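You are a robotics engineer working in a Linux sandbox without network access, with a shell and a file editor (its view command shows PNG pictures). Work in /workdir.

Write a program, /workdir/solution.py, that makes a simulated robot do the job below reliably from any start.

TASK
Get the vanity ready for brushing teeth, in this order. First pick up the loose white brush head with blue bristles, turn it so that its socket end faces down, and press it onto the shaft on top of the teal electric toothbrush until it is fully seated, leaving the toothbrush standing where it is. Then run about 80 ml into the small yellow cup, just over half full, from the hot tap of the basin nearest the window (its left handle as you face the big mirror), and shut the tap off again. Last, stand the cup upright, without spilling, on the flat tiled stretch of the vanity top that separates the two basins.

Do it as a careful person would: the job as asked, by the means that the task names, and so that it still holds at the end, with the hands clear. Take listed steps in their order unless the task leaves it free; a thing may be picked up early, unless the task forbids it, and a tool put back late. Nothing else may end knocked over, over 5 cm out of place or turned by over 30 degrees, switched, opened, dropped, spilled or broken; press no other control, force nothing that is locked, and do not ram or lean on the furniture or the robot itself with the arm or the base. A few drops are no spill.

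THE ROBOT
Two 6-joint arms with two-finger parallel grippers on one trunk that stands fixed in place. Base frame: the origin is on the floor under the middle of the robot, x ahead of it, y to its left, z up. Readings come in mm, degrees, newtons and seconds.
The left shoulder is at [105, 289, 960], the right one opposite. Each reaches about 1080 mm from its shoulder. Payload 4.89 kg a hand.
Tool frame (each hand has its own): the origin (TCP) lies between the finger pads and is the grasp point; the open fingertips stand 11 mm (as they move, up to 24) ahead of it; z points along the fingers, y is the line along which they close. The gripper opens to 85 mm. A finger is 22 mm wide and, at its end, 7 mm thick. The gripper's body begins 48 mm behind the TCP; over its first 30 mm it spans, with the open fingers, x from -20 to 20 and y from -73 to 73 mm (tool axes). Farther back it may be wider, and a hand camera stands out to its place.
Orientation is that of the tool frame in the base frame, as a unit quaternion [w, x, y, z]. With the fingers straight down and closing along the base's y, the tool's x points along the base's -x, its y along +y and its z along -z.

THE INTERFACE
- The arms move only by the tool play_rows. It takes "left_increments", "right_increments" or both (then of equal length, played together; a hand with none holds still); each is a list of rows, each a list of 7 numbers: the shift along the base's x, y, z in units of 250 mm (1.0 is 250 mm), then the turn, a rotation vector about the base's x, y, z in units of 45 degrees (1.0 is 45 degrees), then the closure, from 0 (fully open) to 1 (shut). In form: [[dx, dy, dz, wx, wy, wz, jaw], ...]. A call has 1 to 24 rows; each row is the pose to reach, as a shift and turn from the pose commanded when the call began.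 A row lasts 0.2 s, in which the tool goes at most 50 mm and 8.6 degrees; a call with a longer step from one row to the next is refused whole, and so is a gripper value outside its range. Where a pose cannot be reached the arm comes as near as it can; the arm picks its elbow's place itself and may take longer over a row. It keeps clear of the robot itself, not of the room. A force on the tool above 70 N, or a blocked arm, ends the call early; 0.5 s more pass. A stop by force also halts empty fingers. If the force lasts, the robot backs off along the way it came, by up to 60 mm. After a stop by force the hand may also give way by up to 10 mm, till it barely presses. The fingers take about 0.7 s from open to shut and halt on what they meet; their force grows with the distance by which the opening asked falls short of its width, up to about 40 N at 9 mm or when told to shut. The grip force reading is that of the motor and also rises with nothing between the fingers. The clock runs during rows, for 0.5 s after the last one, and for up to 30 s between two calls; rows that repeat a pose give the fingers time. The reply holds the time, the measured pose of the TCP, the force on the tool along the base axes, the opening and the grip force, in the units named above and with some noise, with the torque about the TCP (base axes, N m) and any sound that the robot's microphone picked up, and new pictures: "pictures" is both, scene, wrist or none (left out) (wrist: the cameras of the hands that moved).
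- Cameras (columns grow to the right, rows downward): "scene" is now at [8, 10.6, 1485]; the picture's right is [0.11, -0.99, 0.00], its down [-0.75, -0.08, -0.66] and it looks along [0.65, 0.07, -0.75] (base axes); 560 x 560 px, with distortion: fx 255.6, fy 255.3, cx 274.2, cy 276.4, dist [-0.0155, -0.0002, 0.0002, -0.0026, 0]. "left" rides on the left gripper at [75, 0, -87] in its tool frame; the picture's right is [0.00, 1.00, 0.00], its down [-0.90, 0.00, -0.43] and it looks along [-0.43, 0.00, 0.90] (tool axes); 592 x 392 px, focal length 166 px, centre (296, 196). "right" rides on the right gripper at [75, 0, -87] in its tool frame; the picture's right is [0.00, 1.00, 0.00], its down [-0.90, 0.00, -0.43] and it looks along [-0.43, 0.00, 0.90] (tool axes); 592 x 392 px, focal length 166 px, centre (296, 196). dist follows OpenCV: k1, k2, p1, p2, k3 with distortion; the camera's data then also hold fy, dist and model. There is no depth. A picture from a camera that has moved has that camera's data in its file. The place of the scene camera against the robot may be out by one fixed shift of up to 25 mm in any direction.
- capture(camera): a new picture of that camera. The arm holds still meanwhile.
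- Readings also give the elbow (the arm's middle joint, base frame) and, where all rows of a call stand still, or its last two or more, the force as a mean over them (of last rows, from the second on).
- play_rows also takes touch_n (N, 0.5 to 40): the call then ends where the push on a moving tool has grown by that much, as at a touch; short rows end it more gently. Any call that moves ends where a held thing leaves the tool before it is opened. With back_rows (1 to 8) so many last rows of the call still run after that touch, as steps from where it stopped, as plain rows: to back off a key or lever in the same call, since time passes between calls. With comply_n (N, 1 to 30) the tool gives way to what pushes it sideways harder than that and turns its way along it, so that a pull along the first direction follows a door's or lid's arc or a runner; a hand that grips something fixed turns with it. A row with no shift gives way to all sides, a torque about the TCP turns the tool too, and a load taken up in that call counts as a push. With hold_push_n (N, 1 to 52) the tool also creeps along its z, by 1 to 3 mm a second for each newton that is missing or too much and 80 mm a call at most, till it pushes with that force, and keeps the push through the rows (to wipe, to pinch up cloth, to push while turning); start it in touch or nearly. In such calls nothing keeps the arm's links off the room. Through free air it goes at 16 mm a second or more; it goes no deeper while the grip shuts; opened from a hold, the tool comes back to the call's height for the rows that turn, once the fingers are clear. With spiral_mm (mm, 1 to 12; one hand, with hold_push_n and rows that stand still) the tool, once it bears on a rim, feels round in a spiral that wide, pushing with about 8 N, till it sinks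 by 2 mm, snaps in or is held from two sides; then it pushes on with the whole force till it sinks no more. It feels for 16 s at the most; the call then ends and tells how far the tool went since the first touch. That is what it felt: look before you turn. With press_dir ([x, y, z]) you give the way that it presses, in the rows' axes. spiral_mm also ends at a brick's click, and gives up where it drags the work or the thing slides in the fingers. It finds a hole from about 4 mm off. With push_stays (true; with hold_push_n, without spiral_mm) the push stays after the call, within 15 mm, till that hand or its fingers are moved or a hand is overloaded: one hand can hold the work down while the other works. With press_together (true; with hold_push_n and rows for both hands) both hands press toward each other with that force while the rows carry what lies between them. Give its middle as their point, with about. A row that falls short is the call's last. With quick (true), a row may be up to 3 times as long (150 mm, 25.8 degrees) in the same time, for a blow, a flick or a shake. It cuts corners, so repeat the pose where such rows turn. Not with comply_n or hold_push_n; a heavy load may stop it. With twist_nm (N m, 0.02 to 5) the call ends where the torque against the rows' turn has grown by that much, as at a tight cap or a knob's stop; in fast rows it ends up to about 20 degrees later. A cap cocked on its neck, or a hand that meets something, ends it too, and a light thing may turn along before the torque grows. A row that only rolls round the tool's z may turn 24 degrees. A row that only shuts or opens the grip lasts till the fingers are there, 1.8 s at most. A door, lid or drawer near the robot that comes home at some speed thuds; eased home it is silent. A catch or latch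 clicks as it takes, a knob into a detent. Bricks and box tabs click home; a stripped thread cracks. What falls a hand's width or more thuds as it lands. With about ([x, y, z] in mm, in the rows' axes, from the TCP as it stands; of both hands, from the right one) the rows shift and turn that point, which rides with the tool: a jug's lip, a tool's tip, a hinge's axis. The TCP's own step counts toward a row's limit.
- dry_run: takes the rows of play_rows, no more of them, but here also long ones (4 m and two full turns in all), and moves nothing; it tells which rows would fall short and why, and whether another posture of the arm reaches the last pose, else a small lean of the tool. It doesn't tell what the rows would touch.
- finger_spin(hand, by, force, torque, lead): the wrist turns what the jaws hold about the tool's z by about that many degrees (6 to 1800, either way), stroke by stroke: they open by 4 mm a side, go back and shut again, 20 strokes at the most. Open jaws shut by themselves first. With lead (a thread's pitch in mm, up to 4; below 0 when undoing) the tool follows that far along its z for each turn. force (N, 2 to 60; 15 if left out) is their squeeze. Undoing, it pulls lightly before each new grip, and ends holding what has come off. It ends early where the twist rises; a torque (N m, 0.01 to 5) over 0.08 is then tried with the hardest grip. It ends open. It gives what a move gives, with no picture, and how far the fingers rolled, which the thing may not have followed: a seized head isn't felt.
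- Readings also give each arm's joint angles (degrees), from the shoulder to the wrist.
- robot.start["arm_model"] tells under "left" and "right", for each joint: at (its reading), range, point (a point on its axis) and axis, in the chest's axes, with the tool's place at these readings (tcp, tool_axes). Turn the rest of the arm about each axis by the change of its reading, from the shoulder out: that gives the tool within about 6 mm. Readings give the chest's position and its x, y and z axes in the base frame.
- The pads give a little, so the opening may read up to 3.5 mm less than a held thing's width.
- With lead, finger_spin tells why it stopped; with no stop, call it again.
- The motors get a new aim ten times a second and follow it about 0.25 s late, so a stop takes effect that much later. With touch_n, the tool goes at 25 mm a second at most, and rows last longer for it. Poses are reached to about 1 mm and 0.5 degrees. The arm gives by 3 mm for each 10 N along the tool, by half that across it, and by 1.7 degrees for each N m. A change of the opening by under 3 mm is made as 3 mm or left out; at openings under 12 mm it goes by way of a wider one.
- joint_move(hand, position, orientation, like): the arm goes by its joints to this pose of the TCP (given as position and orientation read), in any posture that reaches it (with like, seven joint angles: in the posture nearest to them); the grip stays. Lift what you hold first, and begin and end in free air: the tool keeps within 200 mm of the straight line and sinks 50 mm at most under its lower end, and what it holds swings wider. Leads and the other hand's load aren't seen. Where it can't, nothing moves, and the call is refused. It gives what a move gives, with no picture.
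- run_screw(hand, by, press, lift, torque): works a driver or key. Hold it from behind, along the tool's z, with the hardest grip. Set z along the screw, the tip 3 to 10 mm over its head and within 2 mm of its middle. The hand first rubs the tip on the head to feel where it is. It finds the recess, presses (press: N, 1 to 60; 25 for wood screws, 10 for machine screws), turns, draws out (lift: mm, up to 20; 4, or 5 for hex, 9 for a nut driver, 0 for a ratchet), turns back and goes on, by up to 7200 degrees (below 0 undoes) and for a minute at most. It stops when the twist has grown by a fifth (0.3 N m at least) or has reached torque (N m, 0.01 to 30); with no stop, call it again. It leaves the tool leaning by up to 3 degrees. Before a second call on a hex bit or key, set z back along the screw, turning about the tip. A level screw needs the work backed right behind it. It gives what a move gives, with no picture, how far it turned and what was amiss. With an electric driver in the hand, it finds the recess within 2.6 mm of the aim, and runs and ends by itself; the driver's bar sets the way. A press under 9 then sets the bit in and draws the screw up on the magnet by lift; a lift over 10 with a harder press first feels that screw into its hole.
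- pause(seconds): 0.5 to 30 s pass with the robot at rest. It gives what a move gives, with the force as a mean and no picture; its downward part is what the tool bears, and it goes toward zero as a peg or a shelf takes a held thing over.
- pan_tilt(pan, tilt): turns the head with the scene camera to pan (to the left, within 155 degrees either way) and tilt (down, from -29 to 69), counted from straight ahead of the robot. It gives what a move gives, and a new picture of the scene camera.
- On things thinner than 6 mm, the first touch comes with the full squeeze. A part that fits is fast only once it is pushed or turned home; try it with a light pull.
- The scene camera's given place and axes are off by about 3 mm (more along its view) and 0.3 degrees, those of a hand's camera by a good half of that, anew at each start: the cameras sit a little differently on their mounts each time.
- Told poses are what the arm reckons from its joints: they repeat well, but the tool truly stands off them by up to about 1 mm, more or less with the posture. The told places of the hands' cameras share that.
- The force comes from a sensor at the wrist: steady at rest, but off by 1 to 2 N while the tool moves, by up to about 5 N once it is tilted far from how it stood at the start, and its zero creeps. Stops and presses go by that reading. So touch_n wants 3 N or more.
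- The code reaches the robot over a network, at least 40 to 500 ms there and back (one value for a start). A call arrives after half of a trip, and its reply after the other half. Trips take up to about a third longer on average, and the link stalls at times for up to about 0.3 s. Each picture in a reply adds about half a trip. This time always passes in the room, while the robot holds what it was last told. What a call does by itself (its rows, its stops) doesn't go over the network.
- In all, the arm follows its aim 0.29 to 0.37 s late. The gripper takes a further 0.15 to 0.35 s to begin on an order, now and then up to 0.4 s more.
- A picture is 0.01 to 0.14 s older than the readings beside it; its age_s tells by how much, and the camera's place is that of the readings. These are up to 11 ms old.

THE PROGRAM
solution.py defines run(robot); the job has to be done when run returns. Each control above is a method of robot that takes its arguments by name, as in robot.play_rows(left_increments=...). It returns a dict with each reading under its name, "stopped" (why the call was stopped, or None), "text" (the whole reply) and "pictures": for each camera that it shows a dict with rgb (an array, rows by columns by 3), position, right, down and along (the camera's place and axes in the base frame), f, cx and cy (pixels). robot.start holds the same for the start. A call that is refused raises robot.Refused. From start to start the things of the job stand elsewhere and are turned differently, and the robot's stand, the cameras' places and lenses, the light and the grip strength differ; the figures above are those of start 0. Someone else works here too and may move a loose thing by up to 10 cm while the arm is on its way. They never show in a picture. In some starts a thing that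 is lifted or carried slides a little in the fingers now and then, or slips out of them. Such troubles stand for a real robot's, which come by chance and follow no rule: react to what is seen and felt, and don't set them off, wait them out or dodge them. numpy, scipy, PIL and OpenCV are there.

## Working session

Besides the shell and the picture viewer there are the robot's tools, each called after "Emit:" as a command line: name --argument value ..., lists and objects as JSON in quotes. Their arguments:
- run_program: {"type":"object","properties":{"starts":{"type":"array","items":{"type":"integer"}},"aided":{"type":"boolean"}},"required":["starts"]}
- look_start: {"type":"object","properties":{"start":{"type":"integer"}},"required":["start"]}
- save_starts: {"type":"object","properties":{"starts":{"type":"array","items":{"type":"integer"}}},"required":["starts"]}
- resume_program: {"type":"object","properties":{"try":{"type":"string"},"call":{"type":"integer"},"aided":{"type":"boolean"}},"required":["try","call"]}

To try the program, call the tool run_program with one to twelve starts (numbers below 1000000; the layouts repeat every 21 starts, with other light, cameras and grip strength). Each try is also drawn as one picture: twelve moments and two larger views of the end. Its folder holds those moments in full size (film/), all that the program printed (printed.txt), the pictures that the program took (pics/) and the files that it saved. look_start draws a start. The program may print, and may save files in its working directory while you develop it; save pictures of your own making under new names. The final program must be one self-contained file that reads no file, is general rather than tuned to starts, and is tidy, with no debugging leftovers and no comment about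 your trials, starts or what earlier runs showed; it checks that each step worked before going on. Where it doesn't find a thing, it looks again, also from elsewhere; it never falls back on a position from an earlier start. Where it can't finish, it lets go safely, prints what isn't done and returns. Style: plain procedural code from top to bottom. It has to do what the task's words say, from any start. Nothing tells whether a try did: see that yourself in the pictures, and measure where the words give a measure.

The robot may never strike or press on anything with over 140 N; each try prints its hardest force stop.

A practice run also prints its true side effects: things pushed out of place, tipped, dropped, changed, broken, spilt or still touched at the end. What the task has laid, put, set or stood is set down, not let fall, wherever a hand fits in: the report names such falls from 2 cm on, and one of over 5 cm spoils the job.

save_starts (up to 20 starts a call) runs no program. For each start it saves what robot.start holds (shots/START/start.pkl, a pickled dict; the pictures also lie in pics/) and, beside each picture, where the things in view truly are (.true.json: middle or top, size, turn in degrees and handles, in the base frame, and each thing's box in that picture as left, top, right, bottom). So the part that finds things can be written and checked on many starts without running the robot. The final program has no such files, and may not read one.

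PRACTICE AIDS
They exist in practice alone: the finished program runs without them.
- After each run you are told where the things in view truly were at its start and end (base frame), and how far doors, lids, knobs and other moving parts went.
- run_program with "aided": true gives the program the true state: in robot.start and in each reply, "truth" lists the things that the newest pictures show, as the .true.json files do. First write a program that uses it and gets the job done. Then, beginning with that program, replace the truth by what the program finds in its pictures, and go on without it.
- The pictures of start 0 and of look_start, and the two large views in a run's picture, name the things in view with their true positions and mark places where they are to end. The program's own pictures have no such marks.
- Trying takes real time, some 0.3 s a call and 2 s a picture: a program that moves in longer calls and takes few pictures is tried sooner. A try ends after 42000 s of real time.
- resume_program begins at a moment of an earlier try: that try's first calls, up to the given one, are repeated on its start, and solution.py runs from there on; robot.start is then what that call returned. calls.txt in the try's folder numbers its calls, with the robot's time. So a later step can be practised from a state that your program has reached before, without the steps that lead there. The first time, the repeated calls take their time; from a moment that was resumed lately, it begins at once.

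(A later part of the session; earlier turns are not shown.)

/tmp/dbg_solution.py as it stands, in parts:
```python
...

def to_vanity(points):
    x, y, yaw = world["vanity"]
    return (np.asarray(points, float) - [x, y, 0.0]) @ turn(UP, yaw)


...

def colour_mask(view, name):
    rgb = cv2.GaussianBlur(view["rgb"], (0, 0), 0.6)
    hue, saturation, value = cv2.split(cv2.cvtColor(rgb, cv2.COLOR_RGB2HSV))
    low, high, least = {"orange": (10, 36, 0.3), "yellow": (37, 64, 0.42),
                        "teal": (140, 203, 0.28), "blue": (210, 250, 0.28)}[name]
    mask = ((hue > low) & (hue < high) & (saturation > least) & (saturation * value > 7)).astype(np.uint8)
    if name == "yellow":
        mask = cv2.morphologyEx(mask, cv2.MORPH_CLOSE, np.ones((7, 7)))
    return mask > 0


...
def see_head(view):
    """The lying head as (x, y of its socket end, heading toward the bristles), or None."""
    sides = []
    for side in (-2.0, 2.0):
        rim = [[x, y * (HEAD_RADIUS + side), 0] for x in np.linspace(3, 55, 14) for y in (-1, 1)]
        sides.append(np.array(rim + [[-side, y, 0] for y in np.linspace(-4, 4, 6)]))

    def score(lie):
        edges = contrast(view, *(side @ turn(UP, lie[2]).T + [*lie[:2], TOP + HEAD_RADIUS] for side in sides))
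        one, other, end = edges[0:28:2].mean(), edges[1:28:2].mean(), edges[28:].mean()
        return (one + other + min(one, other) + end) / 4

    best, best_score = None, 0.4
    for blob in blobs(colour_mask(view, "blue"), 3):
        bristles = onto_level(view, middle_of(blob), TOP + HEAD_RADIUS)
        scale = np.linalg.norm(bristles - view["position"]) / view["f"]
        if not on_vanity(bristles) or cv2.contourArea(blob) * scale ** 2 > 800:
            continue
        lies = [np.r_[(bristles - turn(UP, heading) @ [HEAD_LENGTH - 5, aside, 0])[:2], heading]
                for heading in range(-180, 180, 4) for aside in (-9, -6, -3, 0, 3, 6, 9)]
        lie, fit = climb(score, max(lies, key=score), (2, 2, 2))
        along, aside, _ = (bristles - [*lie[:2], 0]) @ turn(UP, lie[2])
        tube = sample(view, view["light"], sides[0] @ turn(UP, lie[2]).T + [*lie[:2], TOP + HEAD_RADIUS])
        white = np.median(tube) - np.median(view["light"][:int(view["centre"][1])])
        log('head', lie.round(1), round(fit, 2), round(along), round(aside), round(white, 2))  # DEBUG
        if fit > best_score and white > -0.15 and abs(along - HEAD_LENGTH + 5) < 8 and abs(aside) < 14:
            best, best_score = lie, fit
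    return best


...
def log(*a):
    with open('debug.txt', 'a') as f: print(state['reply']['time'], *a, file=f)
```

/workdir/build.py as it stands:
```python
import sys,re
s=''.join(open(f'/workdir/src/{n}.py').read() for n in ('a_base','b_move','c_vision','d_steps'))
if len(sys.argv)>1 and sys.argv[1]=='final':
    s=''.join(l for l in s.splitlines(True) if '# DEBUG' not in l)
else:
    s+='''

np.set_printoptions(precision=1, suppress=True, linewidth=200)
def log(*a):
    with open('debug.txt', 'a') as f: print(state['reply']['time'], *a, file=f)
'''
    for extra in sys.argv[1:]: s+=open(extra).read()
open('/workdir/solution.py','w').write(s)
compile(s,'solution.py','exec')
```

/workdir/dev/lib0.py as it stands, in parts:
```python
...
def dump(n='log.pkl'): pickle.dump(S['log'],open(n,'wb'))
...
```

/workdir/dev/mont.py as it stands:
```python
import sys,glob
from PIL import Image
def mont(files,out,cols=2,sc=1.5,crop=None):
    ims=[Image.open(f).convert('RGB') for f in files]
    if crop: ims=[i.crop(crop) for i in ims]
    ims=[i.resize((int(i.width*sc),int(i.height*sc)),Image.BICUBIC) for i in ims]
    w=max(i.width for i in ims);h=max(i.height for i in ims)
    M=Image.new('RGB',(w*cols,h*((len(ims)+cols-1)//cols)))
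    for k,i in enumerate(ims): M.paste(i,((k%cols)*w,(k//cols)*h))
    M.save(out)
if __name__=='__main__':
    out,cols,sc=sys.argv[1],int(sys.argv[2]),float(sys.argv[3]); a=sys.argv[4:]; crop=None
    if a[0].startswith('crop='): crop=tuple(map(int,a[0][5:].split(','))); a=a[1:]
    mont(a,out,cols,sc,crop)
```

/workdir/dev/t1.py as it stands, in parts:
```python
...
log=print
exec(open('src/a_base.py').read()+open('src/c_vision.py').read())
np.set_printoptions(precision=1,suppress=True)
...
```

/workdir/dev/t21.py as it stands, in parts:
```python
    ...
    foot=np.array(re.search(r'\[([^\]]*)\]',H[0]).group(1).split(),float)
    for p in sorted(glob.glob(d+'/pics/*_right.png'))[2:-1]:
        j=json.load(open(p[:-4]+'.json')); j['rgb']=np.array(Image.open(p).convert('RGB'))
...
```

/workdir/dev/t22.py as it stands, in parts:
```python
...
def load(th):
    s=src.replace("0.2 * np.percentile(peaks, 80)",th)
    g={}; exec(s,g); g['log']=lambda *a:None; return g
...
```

View /tmp/a.png

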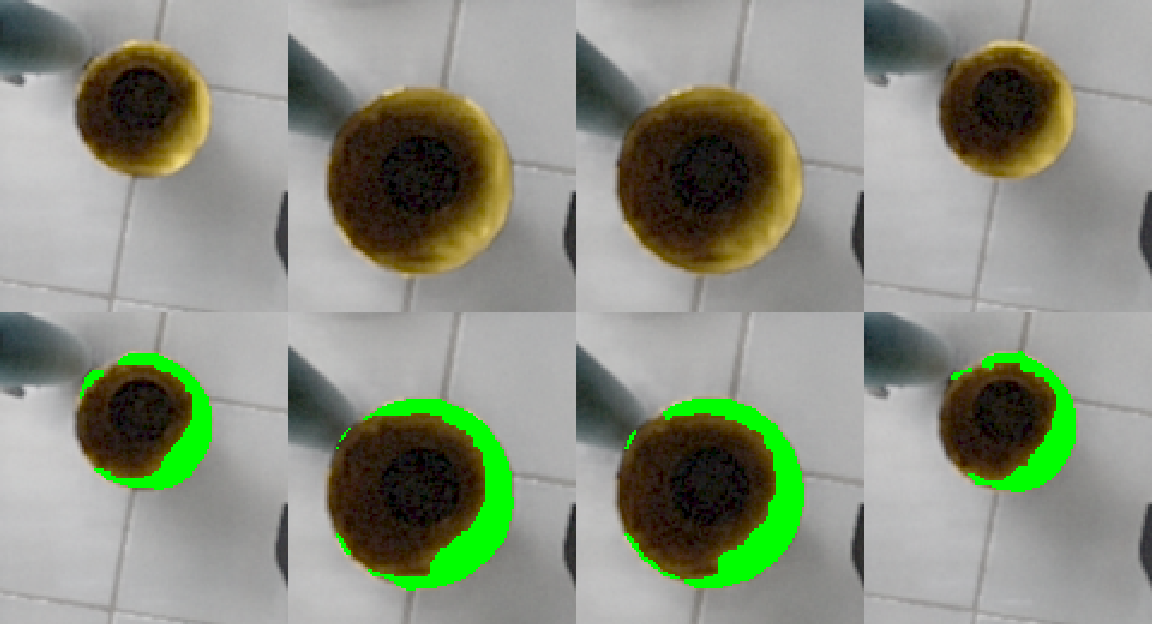

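```bash
cd /workdir && cat > dev/t25.py <<'EOF'
import sys,re,glob,json,os
import numpy as np, cv2
from PIL import Image
from multiprocessing import Pool
cv2.setNumThreads(1)
g={}; exec(open('/tmp/dbg_solution.py').read(),g); g['log']=lambda *a:None
def view(p):
    j=json.load(open(p[:-4]+'.json')); j['rgb']=np.array(Image.open(p).convert('RGB')); return g['prepared'](j)
pts=g['solid'](g['CUP_OUTLINE'])
def masks(v):
    rgb=cv2.GaussianBlur(v['rgb'],(0,0),0.6); h,s,val=cv2.split(cv2.cvtColor(rgb,cv2.COLOR_RGB2HSV))
    y=g['colour_mask'](v,'yellow'); out=[y]
    for smin,vmax in ((0.8,45),(0.88,45),(0.8,255)):
        shade=(h>8)&(h<64)&(s>smin)&(s*val>7)&(val<vmax)
        u=cv2.morphologyEx((y|shade).astype(np.uint8),cv2.MORPH_CLOSE,np.ones((3,3)))
        n,lab=cv2.connectedComponents(u)
        keep=np.bincount(lab[y],minlength=n)>=30; keep[0]=False
        out.append(keep[lab])
    return out
def one(p):
    v=view(p); r=[]
    for m in masks(v):
        best=(0,None)
        for blob in g['blobs'](m,40)[:3]:
            st=g['onto_level'](v,g['middle_of'](blob),913+38)
            if not(400<st[0]<990 and -400<st[1]<900): continue
            pl,sc=g['climb'](lambda xy:g['overlap'](v,blob,pts+[*xy,913]),st[:2],(5,5))
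            if sc>best[0]: best=(sc,pl)
        r.append(best[0])
    return p,r
P=[p for d in ('024','027','032','033') for p in sorted(glob.glob(f'runs/{d}_start*/pics/*_left.png'))]
with Pool(os.cpu_count()) as pool: R=pool.map(one,P,20)
A=np.array([r for p,r in R]); ok=A.max(1)>0.8
print(len(P),ok.sum())
for k in (1,2,3):
    d=A[ok,k]-A[ok,0]; print(k,'better',(d>.02).sum(),'worse',(d<-.02).sum(),'mean',d.mean().round(4),'>.85:',(A[ok,0]>.85).sum(),(A[ok,k]>.85).sum())
for (p,r),o in zip(R,ok):
    if o and r[1]<r[0]-.02: print(p,np.round(r,2))
EOF
time python dev/t25.py | head -60
```

```text
1264 852
1 better 43 worse 0 mean 0.0083 >.85: 818 834
2 better 40 worse 0 mean 0.0081 >.85: 818 834
3 better 46 worse 0 mean 0.0086 >.85: 818 834
real	1m34.275s
user	2m38.978s
sys	0m14.500s
```

```bash
cd /workdir && cat > dev/t26.py <<'EOF'
import sys,re,glob,json,os
import numpy as np, cv2
from PIL import Image
g={}; exec(open('/tmp/dbg_solution.py').read(),g); g['log']=lambda *a:print('   ',*a)
def view(p):
    j=json.load(open(p[:-4]+'.json')); j['rgb']=np.array(Image.open(p).convert('RGB')); return g['prepared'](j)
d=sys.argv[1]
P=sorted(glob.glob(d+'/pics/*_left.png'))
g['world']['vanity']=g['see_vanity'](view(P[1]))
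for p in P[2:9]:
    print(p); print(g['see_head'](view(p)))
EOF
python dev/t26.py runs/033_start202; sed -n 8,26p runs/033_start202/calls.txt; P=runs/033_start202/pics;  python dev/mont.py /tmp/a.png 2 1.1 $P/015_left.png $P/017_left.png $P/025_left.png $P/029_left.png
```

```text
    vanity [662.6 521.9   0. ] 0.6 [np.float64(0.21)]
runs/033_start202/pics/008_left.png
    head [542.2 312.4  14. ] 0.73 68 7 -0.59
    head [527.6 191.8  -2.6] 0.88 63 -9 0.24
    head [408.4 333.7 -12.2] 0.76 64 15 -0.77
    head [467.  356.6 176.1] 0.77 67 -9 -0.52
    head [ 641.   329.2 -175.5] 0.58 63 -8 -0.62
    head [517.8 352.4 176.1] 0.79 65 -12 -0.61
[527.6 191.8  -2.6]
runs/033_start202/pics/010_left.png
    head [ 660.3  176.1 -180.2] 0.28 66 -5 0.24
None
runs/033_start202/pics/015_left.png
    head [510.2 346.4 167.3] 0.74 63 -9 -0.57
    head [467.  357.5 172.8] 0.83 64 -4 -0.5
    head [552.7 350.8  -2.3] 0.73 66 12 -0.7
    head [564.4 312.3 165.3] 0.69 63 -7 -0.62
    head [571.  350.4  -1.8] 0.75 57 -11 -0.6
    head [530.8 316.7   2.2] 0.75 63 14 -0.61
None
runs/033_start202/pics/017_left.png
    head [ 626.9  424.3 -124.8] 0.58 68 12 nan
    head [ 660.2  175.5 -180.4] 0.28 65 -5 0.23
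    head [627.  388.6 -85.7] 0.45 62 -14 0.13
    head [619.5 399.8 -77.8] 0.51 64 -10 0.02
[619.5 399.8 -77.8]
runs/033_start202/pics/025_left.png
    head [524.7 187.3  -0.8] 0.94 65 -11 0.47
    head [599.7 327.1 173.1] 0.59 69 -5 -0.44
    head [613.7 296.1 168.8] 0.51 67 -4 -0.55
    head [543.3 327.9   2.9] 0.7 62 8 -0.38
    head [ 570.1  355.8 -179. ] 0.53 61 6 -0.36
    head [ 574.9  328.2 -180.5] 0.66 69 9 -0.39
    head [615.  327.6 175.5] 0.66 65 -6 -0.44
    head [516.7 333.9  -8.3] 0.57 65 -11 -0.43
    head [525.9 302.5  -0.4] 0.74 67 -12 -0.41
    head [541.9 309.1  -8. ] 0.61 66 -12 -0.45
    head [506.2 328.7  -0.5] 0.71 64 12 -0.38
[524.7 187.3  -0.8]
runs/033_start202/pics/029_left.png
    head [514.4 355.    3.7] 0.69 69 9 -0.77
    head [599.3 276.4 152.3] 0.74 71 -3 -0.15
    head [529.2 190.5  -1.7] 0.98 65 -9 0.33
    head [640.  341.3 -73.5] 0.65 67 -10 -0.14
    head [557.8 149.1 -14.4] 0.33 63 7 0.04
    head [383.  363.6   7.4] 0.58 65 5 -0.59
    head [590.  333.5  -4. ] 0.6 69 -12 -0.53
    head [490.4 331.7  -4.8] 0.8 69 6 -0.53
    head [362.9 364.1   2.8] 0.65 64 9 -0.37
    head [651.9 280.   91.9] 0.61 61 -17 -0.1
    head [401.4 373.9  -6.3] 0.76 67 8 -0.47
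[529.2 190.5  -1.7]
runs/033_start202/pics/031_left.png
    head [529.7 190.2  -0.7] 0.99 66 -10 0.2
    head [593.7 279.3 151.4] 0.74 68 -8 -0.29
    head [394.1 342.1  -3.9] 0.54 63 7 nan
    head [404.  126.2 -92. ] 0.35 65 -9 0.17
    head [619.2 100.1 113.4] 0.54 67 6 -0.33
    head [503.  368.7   0.4] 0.6 62 13 -0.75
    head [638.6 368.9 172.3] 0.68 65 -3 -0.71
    head [ 518.6  401.6 -179. ] 0.77 63 11 -0.52
    head [585.1 226.6 -88.9] 0.35 65 -7 -0.37
    head [608.3  90.   96.4] 0.37 66 2 -0.3
    head [525.2 369.1   4.5] 0.61 67 8 -0.72
    head [ 487.   406.9 -104.1] 0.52 65 -3 -0.72
[529.7 190.2  -0.7]
8 14.4 s capture
9 14.8 s capture
10 16.3 s play_rows
11 18.1 s play_rows
12 18.3 s capture
13 21.0 s play_rows
14 21.3 s capture
15 24.4 s play_rows
16 26.3 s play_rows
17 28.4 s play_rows
18 29.5 s play_rows
19 31.7 s play_rows
20 31.9 s capture
21 36.0 s play_rows
22 37.1 s play_rows
23 37.4 s capture
24 40.4 s play_rows
25 40.7 s capture
26 43.3 s play_rows
```

View /tmp/a.png

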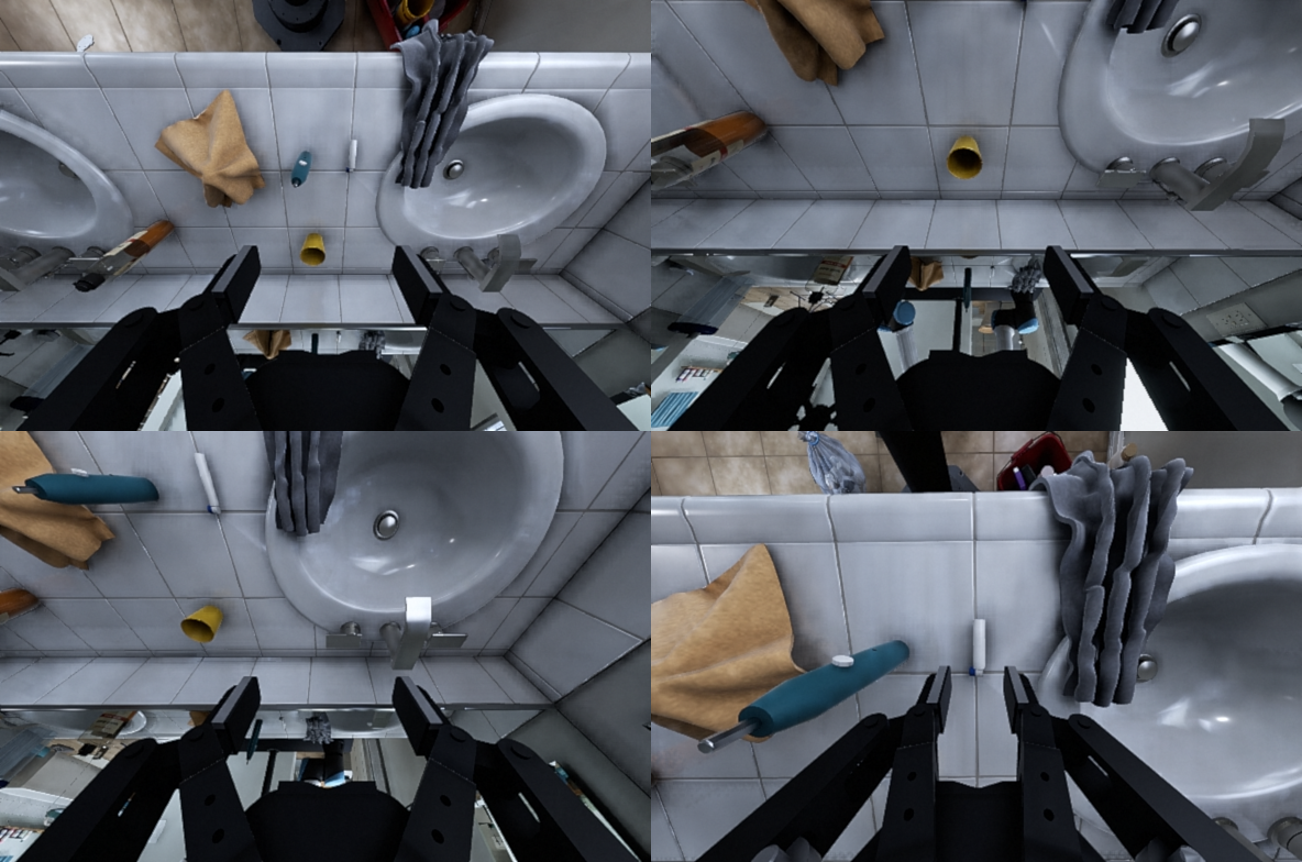

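```bash
cd /workdir && cat > dev/t27.py <<'EOF'
import sys,re,glob,json,os,pickle
import numpy as np, cv2
from PIL import Image
from multiprocessing import Pool
cv2.setNumThreads(1)
src=open('/tmp/dbg_solution.py').read().replace("[:12]:","[:200]:")
src=src.replace("        log('head', lie.round(1), round(fit, 2), round(along), round(aside), round(white, 2))  # DEBUG","        C.append((lie,fit,along,aside,white,blob))")
g={'C':[]}; exec(src,g); g['log']=lambda *a:None
def view(p):
    j=json.load(open(p[:-4]+'.json')); j['rgb']=np.array(Image.open(p).convert('RGB')); return g['prepared'](j)
def one(d):
    P=sorted(glob.glob(d+'/pics/*_left.png'))
    R=sorted(glob.glob(d+'/pics/*_right.png'))
    if len(R)<3: return []
    stop=int(os.path.basename(R[2])[:3])
    g['world']['vanity']=g['see_vanity'](view(P[1])); out=[]
    for p in P[2:]:
        if int(os.path.basename(p)[:3])>stop: break
        v=view(p); g['C'].clear(); g['see_head'](v)
        rgb=cv2.GaussianBlur(v['rgb'],(0,0),0.6); h,s,val=cv2.split(cv2.cvtColor(rgb,cv2.COLOR_RGB2HSV))
        for k,(lie,fit,along,aside,white,blob) in enumerate(g['C']):
            m=np.zeros(h.shape,np.uint8); cv2.fillConvexPoly(m,blob.round().astype(np.int32),1); m=m>0
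            x,y,_=g['to_vanity'](np.r_[lie[:2],0])
            out.append((p,k,x,y,lie[2],fit,along,aside,white,s[m].max(),(s*val)[m].max(),m.sum()))
    return out
D=[p for d in ('024','027','032','033') for p in sorted(glob.glob(f'runs/{d}_start*'))]
with Pool(os.cpu_count()) as pool: R=sum(pool.map(one,D,1),[])
pickle.dump(R,open('/tmp/heads.pkl','wb'))
EOF
time python dev/t27.py; cat > dev/t28.py <<'EOF'
import pickle,numpy as np
R=pickle.load(open('/tmp/heads.pkl','rb'))
A=np.array([r[1:] for r in R],float)
geo=(abs(A[:,5]-65)<8)&(abs(A[:,6])<14)
true=(abs(A[:,1]+134)<14)&(abs(A[:,2]+331)<10)&(abs(A[:,3])<10)
np.set_printoptions(precision=2,suppress=True,linewidth=200)
print(len(A),true.sum())
for n,c in (('rank',0),('fit',4),('along',5),('aside',6),('white',7),('sat',8),('chroma',9),('area',10)):
    print(n,'true',np.nanpercentile(A[true,c],[0,1,5,50,95,100]),'false',np.nanpercentile(A[~true&geo,c],[0,50,95,99,100]))
for r,a,t,gg in zip(R,A,true,geo):
    if not t and gg and a[4]>.4 and a[7]>-.15: print(r[0][5:],a)
EOF
python dev/t28.py
```

```text
2126 178
rank true [ 0.    0.    0.    0.    3.15 98.  ] false [  0.  13. 127. 149. 159.]
fit true [0.58 0.77 0.81 0.95 0.99 1.  ] false [0.19 0.56 0.88 0.95 0.99]
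along true [60.21 60.65 61.82 63.54 65.31 66.29] false [57.58 65.02 68.43 70.73 72.87]
aside true [-15.02 -10.89 -10.52  -9.22  -7.84  -6.88] false [-13.9   -1.29  11.13  13.02  13.9 ]
white true [0.07 0.1  0.16 0.31 0.44 0.51] false [-2.43 -0.6   0.24  0.35  0.69]
sat true [0.32 0.34 0.42 0.77 0.94 0.97] false [0.29 0.43 0.72 0.94 0.99]
chroma true [ 10.82  15.85  23.09  47.73  75.14 111.52] false [ 7.12  8.96 15.9  63.82 97.36]
area true [  3.     3.     5.    25.    92.15 104.  ] false [  3.     6.    43.    98.42 343.  ]
024_start13/pics/010_left.png [   2.    -35.01  -96.72 -121.5     0.56   67.44    7.15    0.04    0.58    9.91   14.  ]
024_start13/pics/010_left.png [   4.    -39.61 -122.78  -77.61    0.51   63.13  -10.81    0.16    0.65    9.36    5.  ]
024_start13/pics/010_left.png [   5.    -35.21  -97.49 -119.54    0.54   66.98    9.93    0.06    0.58   11.15    6.  ]
024_start13/pics/016_left.png [   4.    -36.84  -93.24 -110.95    0.53   66.58    2.49    0.05    0.37    8.57    3.  ]
024_start13/pics/023_left.png [   5.    134.07 -182.78 -130.23    0.49   65.23   11.22    0.01    0.53    9.55   46.  ]
024_start13/pics/023_left.png [   8.    -23.98 -258.09   74.58    0.58   63.94   -9.73   -0.1     0.57   13.3    48.  ]
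024_start13/pics/023_left.png [  14.    185.71 -189.33 -155.25    0.45   65.4     5.3    -0.      0.52   10.5    34.  ]
024_start13/pics/023_left.png [  16.    132.97 -193.33 -146.21    0.64   65.27    9.79    0.05    0.44    8.44   33.  ]
024_start13/pics/023_left.png [  17.    141.7  -182.27 -139.97    0.67   66.2     3.85    0.02    0.44   10.21   37.  ]
024_start13/pics/023_left.png [  21.     -0.41 -219.25 -126.07    0.52   64.98   -2.26   -0.03    0.57   10.87   36.  ]
024_start13/pics/023_left.png [  23.    134.88 -192.99 -149.67    0.66   69.78    3.95    0.04    0.49    9.29   20.  ]
024_start13/pics/023_left.png [  30.    127.83 -188.06  -34.13    0.41   63.6    -0.73   -0.06    0.49    9.04   16.  ]
024_start13/pics/023_left.png [  31.     98.47 -206.71  -10.87    0.44   64.34    4.34   -0.1     0.52    9.78   21.  ]
024_start13/pics/023_left.png [  32.    -81.28 -334.84   42.13    0.49   65.99    3.3     0.12    0.56   10.5    21.  ]
024_start13/pics/023_left.png [  37.    123.39 -188.52  -30.53    0.42   65.14    7.51   -0.13    0.46    8.52   17.  ]
024_start13/pics/023_left.png [  47.    -25.18 -183.92  -68.45    0.56   66.2    -6.81   -0.04    0.56    9.24   14.  ]
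024_start13/pics/023_left.png [  48.    117.85 -198.12 -142.25    0.51   66.94   11.79   -0.09    0.44    9.96    8.  ]
024_start13/pics/023_left.png [  54.     78.08 -331.33   96.46    0.43   66.28    9.83    0.08    0.49    9.05    7.  ]
024_start13/pics/023_left.png [  55.    -25.31 -183.97  -68.18    0.56   69.24    8.2    -0.05    0.48    8.48   11.  ]
024_start13/pics/023_left.png [  57.    -67.51 -242.26   -2.22    0.49   67.25   -3.62   -0.02    0.53    8.5     7.  ]
024_start13/pics/023_left.png [  67.   -253.01  -50.56  -96.16    0.46   68.93   -8.66    0.61    0.31   17.88    7.  ]
024_start13/pics/023_left.png [  74.     80.66 -387.94  172.17    0.54   64.74    8.99    0.03    0.46    8.35   10.  ]
024_start13/pics/023_left.png [  88.    -26.92 -159.68  -63.67    0.48   65.24    5.81    0.17    0.51    7.84    5.  ]
024_start13/pics/023_left.png [  92.    119.62 -202.83 -147.33    0.57   62.47    0.5     0.04    0.38    7.63    5.  ]
024_start13/pics/023_left.png [  99.    -56.   -272.15  100.4     0.53   64.74    6.11   -0.14    0.65    8.36    5.  ]
024_start13/pics/023_left.png [ 101.    -59.05 -246.04  153.36    0.79   64.74   -5.9    -0.13    0.5     8.7     5.  ]
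024_start13/pics/023_left.png [ 106.    152.01 -174.11 -140.21    0.68   64.11   10.05   -0.03    0.41    8.83    4.  ]
024_start13/pics/023_left.png [ 123.    150.4  -170.11   -0.17    0.55   62.76   -4.44   -0.15    0.56    8.53    5.  ]
024_start13/pics/023_left.png [ 125.    -80.35 -229.75  -26.25    0.63   65.39  -12.2    -0.08    0.56    8.24    6.  ]
024_start13/pics/023_left.png [ 143.    -47.54 -399.07  -53.2     0.43   65.76   -9.07   -0.12    0.63    7.98    3.  ]
024_start13/pics/023_left.png [ 150.    111.35 -210.22 -151.18    0.49   65.88   11.78    0.02    0.46    8.76    3.  ]
024_start13/pics/025_left.png [   9.     72.01 -215.72 -145.3     0.5    66.04    0.41    0.      0.66    9.97   30.  ]
024_start13/pics/025_left.png [  50.     11.67 -330.53   80.37    0.52   65.17    9.33   -0.06    0.46    9.59    8.  ]
024_start13/pics/025_left.png [  63.     55.14 -226.86 -143.86    0.55   66.36    9.77   -0.      0.5     9.24    6.  ]
024_start13/pics/025_left.png [  65.     69.91 -204.73   15.98    0.4    65.03   -5.97   -0.04    0.67    8.81    6.  ]
024_start13/pics/025_left.png [  73.     84.87 -201.37 -138.75    0.4    66.31    4.89   -0.02    0.47    8.71    6.  ]
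024_start13/pics/025_left.png [  75.    103.24 -184.04 -115.62    0.4    65.      8.51   -0.04    0.39    8.16    6.  ]
024_start13/pics/025_left.png [  94.     21.11 -346.81   95.75    0.42   64.72    3.27   -0.07    0.56    7.4     4.  ]
024_start13/pics/025_left.png [ 116.     77.71 -206.58 -138.22    0.46   63.94    4.5    -0.03    0.54    7.28    3.  ]
024_start13/pics/025_left.png [ 120.     96.06 -184.84 -107.84    0.4    65.32   -0.33   -0.06    0.36    7.75    3.  ]
024_start13/pics/025_left.png [ 134.    -33.06 -158.1     5.51    0.43   64.65    1.27    0.04    0.35    9.82    3.  ]
024_start13/pics/025_left.png [ 135.     53.28 -229.99 -145.48    0.54   67.61    6.91   -0.05    0.55    7.97    3.  ]
024_start13/pics/025_left.png [ 137.     54.95 -226.77 -143.53    0.55   66.93   -9.25   -0.      0.48    7.57    3.  ]
024_start13/pics/025_left.png [ 138.      7.12 -330.75   75.      0.48   63.35   -6.72   -0.06    0.41    8.03    3.  ]
024_start13/pics/025_left.png [ 143.     76.12 -215.71 -147.72    0.5    65.03    7.45   -0.01    0.37    7.47    3.  ]
024_start13/pics/025_left.png [ 153.    -65.31 -316.35   16.89    0.53   66.41    9.82   -0.02    0.55    7.64    3.  ]
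024_start13/pics/045_left.png [   9.   -155.62 -305.3     8.08    0.88   64.48    8.51    0.33    0.57   56.02    8.  ]
024_start13/pics/048_left.png [   0.   -155.94 -303.99    7.61    0.97   64.87    7.95    0.45    0.84   78.     50.  ]
024_start13/pics/048_left.png [   1.    -31.19 -246.25  165.76    0.6    63.    -10.22   -0.02    0.47    9.34   10.  ]
024_start13/pics/048_left.png [   7.    -26.7  -247.3   162.09    0.53   61.92  -10.19    0.03    0.47    7.3     4.  ]
024_start13/pics/052_left.png [   7.   -153.29 -305.8     7.87    0.99   63.6     8.51    0.48    0.83   97.36   46.  ]
024_start13/pics/052_left.png [ 14.    -3.18  -2.   -83.7    0.49  67.26   0.18   0.27   0.44  11.83  52.  ]
024_start13/pics/052_left.png [  15.     66.18 -139.38 -138.47    0.48   63.36   -1.17    0.28    0.59    8.64   41.  ]
024_start13/pics/052_left.png [  23.     66.95 -130.07 -131.62    0.5    67.31    8.58    0.23    0.52    9.36   25.  ]
024_start13/pics/052_left.png [  28.     81.62 -114.74 -128.88    0.41   65.76    0.41    0.27    0.49    9.71   20.  ]
024_start13/pics/052_left.png [ 40.   -27.37 -74.55  35.65   0.45  66.16   1.39   0.35   0.38   9.56  11.  ]
024_start13/pics/052_left.png [  43.      5.97  -22.03 -106.63    0.49   60.83   11.99    0.38    0.37    8.31   13.  ]
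024_start13/pics/052_left.png [  61.    103.24  108.29 -120.72    0.47   63.61    8.81    0.23    0.32   12.09    7.  ]
024_start13/pics/052_left.png [  65.    -28.66 -254.62   28.79    0.54   66.89    6.25    0.07    0.56    7.99   10.  ]
024_start13/pics/052_left.png [  67.     79.53 -126.56 -141.92    0.46   65.98    9.53    0.28    0.46    8.45    7.  ]
024_start13/pics/052_left.png [ 68.   -32.76 -51.16 -56.51   0.41  63.86   0.82   0.14   0.34   8.55   6.  ]
024_start13/pics/052_left.png [  92.     89.28   81.05 -128.45    0.43   65.65   13.31    0.14    0.3    10.47    6.  ]
024_start13/pics/052_left.png [ 106.     85.58 -135.85 -156.79    0.5    65.35    8.78    0.28    0.52    8.61    4.  ]
024_start13/pics/052_left.png [ 120.   -257.82 -260.6   -90.87    0.56   65.5   -10.01    0.36    0.3    10.65    3.  ]
024_start13/pics/052_left.png [ 125.     25.9  -255.63   59.8     0.43   64.32    7.01   -0.04    0.55    9.17    4.  ]
024_start13/pics/052_left.png [ 142.   -151.7  -324.25    1.44    0.55   62.54   -9.91    0.11    0.46   10.22    3.  ]
024_start13/pics/054_left.png [   0.   -152.54 -305.35    7.48    0.98   63.31    8.82    0.19    0.87   83.7    83.  ]
024_start13/pics/054_left.png [   4.     28.99 -157.49 -132.1     0.43   66.01    9.49    0.17    0.49    8.66   49.  ]
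024_start13/pics/054_left.png [  17.     28.93 -151.51  -10.9     0.41   65.88   -9.12   -0.06    0.58   10.11   22.  ]
024_start13/pics/054_left.png [  26.     -7.79 -191.85   20.36    0.46   66.96    2.55    0.22    0.63   10.82   15.  ]
024_start13/pics/054_left.png [  27.     11.74 -182.12 -135.54    0.47   65.28    5.61    0.03    0.48    8.07   18.  ]
024_start13/pics/054_left.png [  39.     29.77 -174.57 -147.93    0.42   64.75    9.26    0.22    0.58    9.62   10.  ]
024_start13/pics/054_left.png [  66.    -34.35 -103.05   53.5     0.59   60.6    -8.53    0.25    0.33    9.78    6.  ]
024_start13/pics/054_left.png [ 92.   -13.41  -8.63 -77.86   0.41  65.25  -1.14   0.11   0.39  11.71   4.  ]
024_start13/pics/054_left.png [  94.     34.27 -146.81  -86.04    0.41   65.47   -2.3     0.15    0.46    8.45    4.  ]
024_start13/pics/054_left.png [  95.     34.46 -146.79  -86.27    0.41   65.1     7.07    0.15    0.48    9.07    5.  ]
024_start13/pics/054_left.png [ 114.    -42.87 -127.32   62.64    0.53   62.88  -11.81   -0.1     0.31    9.39    3.  ]
024_start13/pics/054_left.png [ 118.    -26.65 -101.08   59.7     0.48   71.2    -8.84    0.15    0.31   11.      3.  ]
024_start13/pics/054_left.png [ 125.     -2.53  -30.07 -100.27    0.42   65.34    8.49    0.25    0.31    8.61    3.  ]
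024_start17/pics/018_left.png [   0.   -138.81 -320.35   -1.65    0.99   60.51   -8.11    0.35    0.82   85.67   47.  ]
024_start17/pics/020_left.png [   0.   -138.54 -319.66   -0.95    0.99   60.11   -9.05    0.2     0.96   57.     93.  ]
024_start3/pics/013_left.png [  20.   -285.25 -256.53   22.83    0.63   64.2    -2.89   -0.12    0.34    8.38    5.  ]
024_start3/pics/013_left.png [  27.   -266.97 -315.91   82.5     0.58   62.08   -8.63    0.37    0.33   18.94    3.  ]
024_start3/pics/018_left.png [   7.    -46.67 -243.7   162.88    0.59   66.09   -7.95   -0.04    0.5     8.82   12.  ]
024_start3/pics/018_left.png [  10.    -54.85 -242.38  160.48    0.6    64.56    8.49   -0.1     0.46    8.44    8.  ]
024_start3/pics/018_left.png [  11.    -62.63 -240.03  158.02    0.65   65.29   -7.19   -0.13    0.46    8.32    6.  ]
024_start3/pics/018_left.png [  15.    -46.66 -244.31  161.8     0.59   66.79    4.78   -0.03    0.41    8.46    4.  ]
024_start3/pics/022_left.png [   0.    -59.35 -247.11  151.99    0.69   63.97   -4.4    -0.07    0.56    9.8   343.  ]
024_start3/pics/022_left.png [   7.    140.25 -184.7  -146.29    0.58   64.88    2.15    0.07    0.41    9.11   28.  ]
024_start3/pics/022_left.png [   8.     83.12 -215.21   14.48    0.47   65.5   -11.47    0.06    0.45    8.55   35.  ]
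024_start3/pics/022_left.png [  10.    223.4  -148.05 -147.65    0.47   66.89   12.37   -0.08    0.61    9.65   18.  ]
024_start3/pics/022_left.png [  14.    -74.84 -244.9     5.35    0.53   64.97   -8.99    0.11    0.42    9.07   21.  ]
024_start3/pics/022_left.png [  15.    157.28 -165.36 -138.57    0.68   67.92    9.34    0.04    0.38    8.16   15.  ]
024_start3/pics/022_left.png [  30.    130.91 -193.2  -151.85    0.52   65.38    8.89    0.06    0.32    7.43    6.  ]
024_start3/pics/022_left.png [  31.    -44.65 -247.44  156.85    0.69   67.27    9.56    0.11    0.41    8.53    6.  ]
024_start3/pics/022_left.png [  33.   -286.4  -259.18   25.53    0.73   67.34   -0.42   -0.07    0.42    7.73    4.  ]
024_start3/pics/022_left.png [  35.    -56.27 -243.12  159.62    0.66   65.1    10.3    -0.02    0.42    7.32    5.  ]
024_start3/pics/022_left.png [  43.    134.55 -189.28 -146.51    0.53   67.68   11.12    0.08    0.3     7.26    3.  ]
024_start3/pics/022_left.png [  45.    -81.48 -231.85  -23.76    0.57   65.16  -11.39    0.12    0.53    8.24    3.  ]
024_start3/pics/024_left.png [   1.   -104.85 -228.51  -16.16    0.87   67.62    8.64   -0.13    0.47   11.73  106.  ]
024_start3/pics/024_left.png [  20.     81.09 -208.59 -139.78    0.41   65.35    0.48    0.01    0.38    8.1    11.  ]
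024_start3/pics/024_left.png [  24.   -171.09 -248.66 -175.22    0.44   66.57   -8.34   -0.08    0.47    8.46   10.  ]
024_start3/pics/024_left.png [  29.   -197.17 -246.34 -143.95    0.43   66.43   -4.08    0.16    0.64   14.42   10.  ]
024_start3/pics/024_left.png [  39.    -77.91 -226.45  -91.66    0.5    63.66    7.72   -0.11    0.48    7.76    7.  ]
024_start3/pics/024_left.png [  41.     82.78 -228.69 -163.21    0.47   64.73    5.77   -0.      0.39    7.61    4.  ]
024_start3/pics/024_left.png [  44.    -49.37 -245.35  158.78    0.64   64.37   -7.47   -0.12    0.39    7.16    5.  ]
024_start3/pics/024_left.png [  46.    -30.28 -214.79   48.34    0.59   63.64   -8.02    0.17    0.29    8.44    4.  ]
024_start3/pics/024_left.png [  47.    -41.1  -342.28    0.65    0.51   66.9     2.15   -0.07    0.48    7.78    3.  ]
024_start3/pics/024_left.png [  53.    -25.18 -209.03   47.41    0.42   63.27   -6.81   -0.1     0.3     9.11    3.  ]
024_start4/pics/009_left.png [   0.     -1.63 -342.69 -179.04    0.52   64.83   -7.02    0.32    0.9    67.89   53.  ]
024_start4/pics/016_left.png [   1.    -29.29 -198.6    54.03    0.73   65.52  -11.62    0.28    0.38    8.59    7.  ]
024_start6/pics/017_left.png [   5.      3.09 -219.54 -129.85    0.5    65.94    2.78    0.04    0.59    9.11   17.  ]
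024_start6/pics/017_left.png [   7.    -47.23 -192.89    4.15    0.51   62.91    5.83   -0.04    0.39   10.17   10.  ]
024_start6/pics/017_left.png [  11.    141.06 -178.09 -137.85    0.7    67.12    9.28   -0.01    0.32    7.24    6.  ]
024_start6/pics/017_left.png [  15.   -291.88 -290.47  -75.07    0.46   64.46    7.35   -0.07    0.33   12.59    8.  ]
024_start6/pics/017_left.png [  17.    127.78 -193.96 -147.28    0.59   64.82   -2.6     0.03    0.31    7.83    6.  ]
024_start6/pics/017_left.png [  25.    136.68 -184.28 -143.14    0.67   67.26    4.18    0.03    0.3     7.18    5.  ]
024_start6/pics/017_left.png [  27.    -11.51 -199.5    50.83    0.47   65.46  -12.7     0.4     0.32    7.5     3.  ]
024_start6/pics/017_left.png [  32.     99.31 -204.03   -2.41    0.44   64.9     0.93   -0.12    0.48    7.61    3.  ]
024_start6/pics/019_left.png [   1.   -250.94 -514.59   92.67    0.44   61.17   12.53    0.28    0.55   39.72   48.  ]
024_start7/pics/017_left.png [   0.    -27.2  -196.32   55.75    0.66   65.27  -12.35    0.18    0.55   11.2   161.  ]
024_start7/pics/017_left.png [  11.    152.75 -175.01 -164.06    0.51   65.28   10.58    0.      0.54    8.76   13.  ]
024_start7/pics/017_left.png [  19.    163.76 -175.5  -170.09    0.51   62.88   13.53   -0.04    0.57    8.69    7.  ]
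024_start7/pics/020_left.png [   1.     25.13 -138.02 -133.81    0.47   65.52   10.35    0.06    0.55    9.92   19.  ]
024_start7/pics/020_left.png [  10.    -21.37 -188.93   48.9     0.57   64.31   -7.83    0.07    0.41    9.53    6.  ]
024_start7/pics/020_left.png [  11.     -9.15 -172.45   45.91    0.41   65.64   -5.44    0.05    0.39    8.72    6.  ]
024_start7/pics/020_left.png [  12.     23.9  -139.75 -132.9     0.47   65.05    0.69    0.06    0.41    8.71    5.  ]
024_start7/pics/020_left.png [  16.    -16.43 -181.38   47.11    0.57   64.27   -6.6     0.05    0.4     8.63    4.  ]
024_start7/pics/040_left.png [   6.   -172.9  -322.7     8.59    0.93   64.83    9.87    0.38    0.68   27.97    6.  ]
024_start7/pics/044_left.png [   3.   -171.66 -324.03    8.98    0.99   66.27    9.23    0.45    0.85   73.64   46.  ]
024_start7/pics/044_left.png [  8.   -38.96 -83.05  59.43   0.41  65.47 -11.13   0.16   0.44  10.29  32.  ]
024_start7/pics/044_left.png [  14.    -54.64 -115.51   57.59    0.41   65.8    -6.46   -0.05    0.44    9.81   19.  ]
024_start7/pics/046_left.png [   0.   -169.49 -322.92    7.49    0.99   64.84   10.34    0.28    0.87   87.33  100.  ]
024_start7/pics/046_left.png [   1.    -25.93  -59.66 -119.51    0.43   64.27   11.28    0.04    0.41    9.61  123.  ]
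024_start7/pics/046_left.png [  20.   -260.12 -492.16   93.65    0.62   62.16    8.03    0.26    0.37   14.49    7.  ]
024_start7/pics/046_left.png [  21.    -56.21 -113.56   60.94    0.43   62.75  -11.34    0.03    0.34    9.22    6.  ]
024_start7/pics/046_left.png [  28.    -72.06 -310.71  160.17    0.44   64.24    1.37   -0.03    0.36    8.67    6.  ]
024_start7/pics/046_left.png [  37.    -10.82 -189.21   21.65    0.55   65.25    3.09    0.21    0.64    7.33    4.  ]
024_start7/pics/046_left.png [ 39.   -46.23 -97.82  61.8    0.66  72.59 -12.17   0.09   0.3   10.11   3.  ]
024_start7/pics/046_left.png [  40.    -76.08 -337.09  108.77    0.46   67.06    8.42   -0.09    0.46    7.34    3.  ]
027_start100/pics/017_left.png [   2.    122.13 -181.44 -136.7     0.49   64.11    9.79    0.02    0.49    8.14   14.  ]
027_start100/pics/017_left.png [   8.    128.32 -176.1  -137.34    0.51   64.66    4.47    0.01    0.42    7.84    4.  ]
027_start100/pics/019_left.png [   3.    -26.   -206.17   50.1     0.6    62.68  -13.06    0.14    0.33    9.6     7.  ]
027_start100/pics/019_left.png [   4.     13.16 -159.59 -130.9     0.4    64.85   -7.57    0.15    0.36    8.17    4.  ]
027_start100/pics/019_left.png [  11.     24.93 -241.9     5.79    0.47   65.24  -10.24   -0.12    0.35    7.93    3.  ]
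027_start19/pics/027_left.png [  11.    130.95 -177.54 -147.81    0.5    67.22    6.72    0.22    0.39    8.06    6.  ]
027_start19/pics/027_left.png [  17.    125.46 -182.32 -151.28    0.54   67.84    5.84    0.21    0.41    8.2     4.  ]
027_start19/pics/027_left.png [  30.    129.24 -169.99 -137.95    0.51   64.71    1.29    0.2     0.44    8.68    3.  ]
027_start19/pics/027_left.png [  35.     81.72 -329.8   108.1     0.51   65.89   -5.79    0.18    0.54    8.45    3.  ]
027_start19/pics/029_left.png [   1.   -259.78 -392.09  -88.9     0.46   64.41  -12.29    0.34    0.67   46.86   11.  ]
027_start5/pics/010_left.png [   0.     -2.51 -342.47 -179.3     0.47   64.83   -6.09    0.19    0.96   76.45   62.  ]
032_start129/pics/018_left.png [   3.    -18.82 -198.16   57.19    0.52   72.32  -13.62    0.25    0.35    7.47    5.  ]
032_start130/pics/010_left.png [   0.      1.76 -343.12 -180.12    0.54   67.1    -5.16    0.26    0.84   33.17   19.  ]
032_start131/pics/010_left.png [   0.      4.65 -346.04 -182.51    0.6    71.88   -4.62    0.17    0.96   44.96   34.  ]
032_start132/pics/018_left.png [   3.     -7.99 -216.15 -125.22    0.54   65.08    1.78    0.07    0.45    8.31   10.  ]
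032_start132/pics/018_left.png [   4.     -7.83 -215.34 -123.95    0.54   64.63   -5.06    0.06    0.4     7.46    5.  ]
032_start132/pics/018_left.png [   7.    229.5  -116.84 -138.28    0.53   63.83    9.03   -0.08    0.4     7.72    4.  ]
032_start132/pics/020_left.png [   1.     20.3  -245.27   21.      0.53   63.7    -5.5     0.      0.44    8.26    4.  ]
032_start132/pics/020_left.png [   3.   -254.75 -520.87   89.12    0.47   62.59   12.64    0.2     0.33   36.86    3.  ]
032_start133/pics/018_left.png [   1.    -12.78 -239.84   80.31    0.45   64.53   -8.21   -0.07    0.39   10.83   22.  ]
032_start133/pics/018_left.png [   9.    -28.49 -204.22   46.58    0.43   65.32   -5.44    0.18    0.33    8.58    3.  ]
032_start135/pics/018_left.png [   7.    -74.67 -292.09   13.58    0.59   59.28    1.74   -0.07    0.42    7.66    8.  ]
032_start135/pics/018_left.png [  14.    -50.98 -247.83  157.28    0.7    72.32   -4.54    0.02    0.33    7.5     4.  ]
032_start135/pics/018_left.png [  20.    -64.71 -244.29  155.83    0.72   62.85   -1.75   -0.03    0.31    7.93    3.  ]
032_start136/pics/019_left.png [   7.    -13.76 -243.31   80.95    0.48   67.     -9.37   -0.1     0.33    8.46    5.  ]
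032_start137/pics/018_left.png [   1.    142.16 -171.7     0.94    0.48   65.89    0.69   -0.05    0.32    7.82   47.  ]
032_start137/pics/021_left.png [   2.    -60.09 -446.41   88.75    0.46   64.     -4.23   -0.      0.33    7.78   19.  ]
032_start137/pics/021_left.png [   4.   -253.57 -520.25   91.98    0.44   64.52   12.52    0.35    0.5    61.62   13.  ]
032_start140/pics/021_left.png [   1.   -254.82 -521.12   91.57    0.45   65.35   10.35    0.19    0.66   68.56   20.  ]
032_start15/pics/018_left.png [  21.   -257.33  -54.25  -90.58    0.64   65.07  -10.59    0.69    0.34   12.8     4.  ]
033_start200/pics/018_left.png [   1.    -30.47 -196.8    38.94    0.5    65.18   -7.18    0.3     0.44   10.66   51.  ]
033_start200/pics/018_left.png [  11.   -255.02 -528.62   93.18    0.41   62.84    8.03    0.35    0.31   10.83    7.  ]
033_start200/pics/018_left.png [  17.   -212.15 -577.25   53.71    0.48   68.85    7.66    0.01    0.85   10.37    5.  ]
033_start200/pics/018_left.png [  18.    -69.06 -228.92  -78.41    0.46   64.51   -0.19   -0.09    0.54    8.35    7.  ]
033_start200/pics/018_left.png [  24.   -211.86 -477.64  -89.52    0.6    67.31   11.87    0.27    0.35    9.67    3.  ]
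033_start200/pics/018_left.png [  31.     67.41 -219.13   14.99    0.56   63.72  -11.55    0.12    0.46    7.49    3.  ]
033_start200/pics/021_left.png [   4.   -254.28 -388.88  -90.23    0.4    63.44  -12.52    0.42    0.66   42.83   13.  ]
033_start200/pics/021_left.png [   5.   -211.05 -492.28  157.97    0.45   65.83  -12.04    0.3     0.5    60.7     8.  ]
033_start200/pics/021_left.png [  15.    -26.79 -208.49   50.45    0.53   66.04   -9.15    0.34    0.32    7.7     4.  ]
033_start201/pics/018_left.png [   1.   -254.85 -341.88   95.19    0.53   64.34    8.57    0.57    0.7    13.91    4.  ]
033_start201/pics/018_left.png [   2.   -255.64 -532.02   90.34    0.43   62.92   11.78    0.46    0.3     7.89    3.  ]
033_start201/pics/021_left.png [   1.   -251.74 -521.9    91.51    0.46   63.34   11.33    0.23    0.61   34.43   25.  ]
033_start202/pics/017_left.png [   2.    -35.6  -133.32  -85.69    0.45   61.86  -13.56    0.13    0.54    8.87    6.  ]
033_start202/pics/017_left.png [   3.    -43.15 -122.17  -77.78    0.51   63.55   -9.92    0.02    0.61    8.38    5.  ]
033_start202/pics/029_left.png [   3.    -22.57 -180.63  -73.47    0.65   67.46   -9.83   -0.14    0.42    9.73   36.  ]
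033_start202/pics/029_left.png [  11.    151.34 -171.43 -144.93    0.46   67.26    2.54    0.05    0.32    8.53   25.  ]
033_start202/pics/029_left.png [  13.    -10.55 -241.42   96.75    0.67   64.43    4.72   -0.08    0.62    9.85   23.  ]
033_start202/pics/029_left.png [  16.    -29.89 -257.31  152.28    0.69   69.49   -7.95   -0.1     0.4     8.44   16.  ]
033_start202/pics/029_left.png [  21.    -48.17 -251.19  155.08    0.67   65.8    -7.06   -0.11    0.43    8.17    9.  ]
033_start202/pics/029_left.png [  32.      8.77 -171.96  168.59    0.62   65.65   -5.46    0.02    0.57    8.28    3.  ]
033_start202/pics/029_left.png [  34.    154.86 -487.22  166.57    0.53   60.59  -11.75   -0.06    0.36    8.79    3.  ]
real	3m23.051s
user	6m26.447s
sys	0m12.275s
```

```bash
cd /workdir && cp solution.py /tmp/final_033.py && python - <<'EOF'
def sub(f,a,b):
    s=open(f).read(); assert s.count(a)==1,(f,a,s.count(a)); open(f,'w').write(s.replace(a,b))
V='src/c_vision.py'
sub(V,'''def colour_mask(view, name):
''','''def grown(seeds, mask, least):
    """The patches of a mask that hold or touch so many seed pixels."""
    count, labels = cv2.connectedComponents(np.uint8(mask | seeds))
    return (np.bincount(labels[seeds], minlength=count) >= least)[labels]


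def colour_mask(view, name):
''')
sub(V,'''    mask = ((hue > low) & (hue < high) & (saturation > least) & (saturation * value > 7)).astype(np.uint8)
    if name == "yellow":
        mask = cv2.morphologyEx(mask, cv2.MORPH_CLOSE, np.ones((7, 7)))
    return mask > 0
''','''    chroma = saturation * value
    mask = (hue > low) & (hue < high) & (saturation > least) & (chroma > 7)
    if name == "blue":   # grey things look faintly blue in daylight
        return grown(mask & (chroma > 14), mask, 1)
    if name == "yellow":   # the cup's inside is dark brown where it is shaded
        shade = (hue > 8) & (hue < high) & (saturation > 0.8) & (chroma > 7) & (value < 45)
        return grown(cv2.morphologyEx(np.uint8(mask), cv2.MORPH_CLOSE, np.ones((7, 7))) > 0, shade, 30)
    return mask
''')
sub(V,"    best, best_score = None, 0.4\n","    best, best_score = None, 0.65\n")
EOF
python build.py && cp solution.py /tmp/dbg_solution.py && python build.py final && cat > dev/t29.py <<'EOF'
import sys,re,glob,json,os,pickle
import numpy as np, cv2
from PIL import Image
from multiprocessing import Pool
cv2.setNumThreads(1)
G=[]
for f in ('/tmp/final_033.py','/workdir/solution.py'):
    g={}; exec(open(f).read(),g); G.append(g)
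def view(p):
    j=json.load(open(p[:-4]+'.json')); j['rgb']=np.array(Image.open(p).convert('RGB')); return G[0]['prepared'](j)
C=np.array([[0,1,0],[-0.9,0,-0.43],[-0.43,0,0.9]]); C=C/np.linalg.norm(C,axis=1,keepdims=True)
def one(d):
    P=sorted(glob.glob(d+'/pics/*_left.png')); R=sorted(glob.glob(d+'/pics/*_right.png'))
    if len(R)<3: return [],[]
    stop=int(os.path.basename(R[2])[:3]); fr=G[0]['see_vanity'](view(P[1])); out=[]; wat=[]
    for g in G: g['world']['vanity']=fr
    for p in P[2:]:
        v=view(p)
        if int(os.path.basename(p)[:3])<stop:
            out.append((p,[g['see_head'](v) for g in G]))
        elif v['position'][2]<1050 and G[0]['blobs'](G[0]['colour_mask'](v,'yellow'),1500):
            Rm=v['axes'].T@C; pos=v['position']-Rm@np.array([75,0,-87.]); r=[]
            for g in G:
                g['measured']=lambda h:(pos,Rm)
                try: r.append(g['water_in_cup'](v) or 0)
                except g['Trouble']: r.append(-1)
            wat.append((p,r))
    return out,wat
D=[p for d in ('024','027','032','033') for p in sorted(glob.glob(f'runs/{d}_start*'))]
with Pool(os.cpu_count()) as pool: RR=pool.map(one,D,1)
R=sum((r[0] for r in RR),[]); W=sum((r[1] for r in RR),[])
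print(len(R),sum(r[1][0] is not None for r in R),sum(r[1][1] is not None for r in R))
for p,(a,b) in R:
    if (a is None)!=(b is None) or a is not None and np.abs(a-b).max()>1: print(p[5:],None if a is None else a.round(),None if b is None else b.round())
print(len(W))
for p,(a,b) in W:
    if abs(a-b)>1.5: print(p[5:],round(a,1),round(b,1))
EOF
time python dev/t29.py | head -50
```

```text
245 185 185
024_start13/pics/008_left.png None [527. 191.   0.]
024_start13/pics/010_left.png [ 626.  422. -121.] None
024_start13/pics/014_left.png None [526. 190.  -0.]
024_start13/pics/045_left.png None [505. 214.   8.]
024_start3/pics/008_left.png None [581. 193.  -3.]
024_start3/pics/013_left.png None [581. 190.   1.]
024_start4/pics/009_left.png [ 710.  222. -179.] None
027_start5/pics/010_left.png [ 707.  176. -179.] None
032_start130/pics/010_left.png [ 716.  226. -180.] None
032_start131/pics/010_left.png [ 717.  175. -183.] None
032_start137/pics/007_left.png None [530. 189.  -3.]
033_start201/pics/015_left.png [580. 294.  -2.] None
033_start202/pics/015_left.png None [527. 191.  -1.]
033_start202/pics/017_left.png [619. 400. -78.] None
189
real	3m11.685s
user	5m57.533s
sys	0m13.638s
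```

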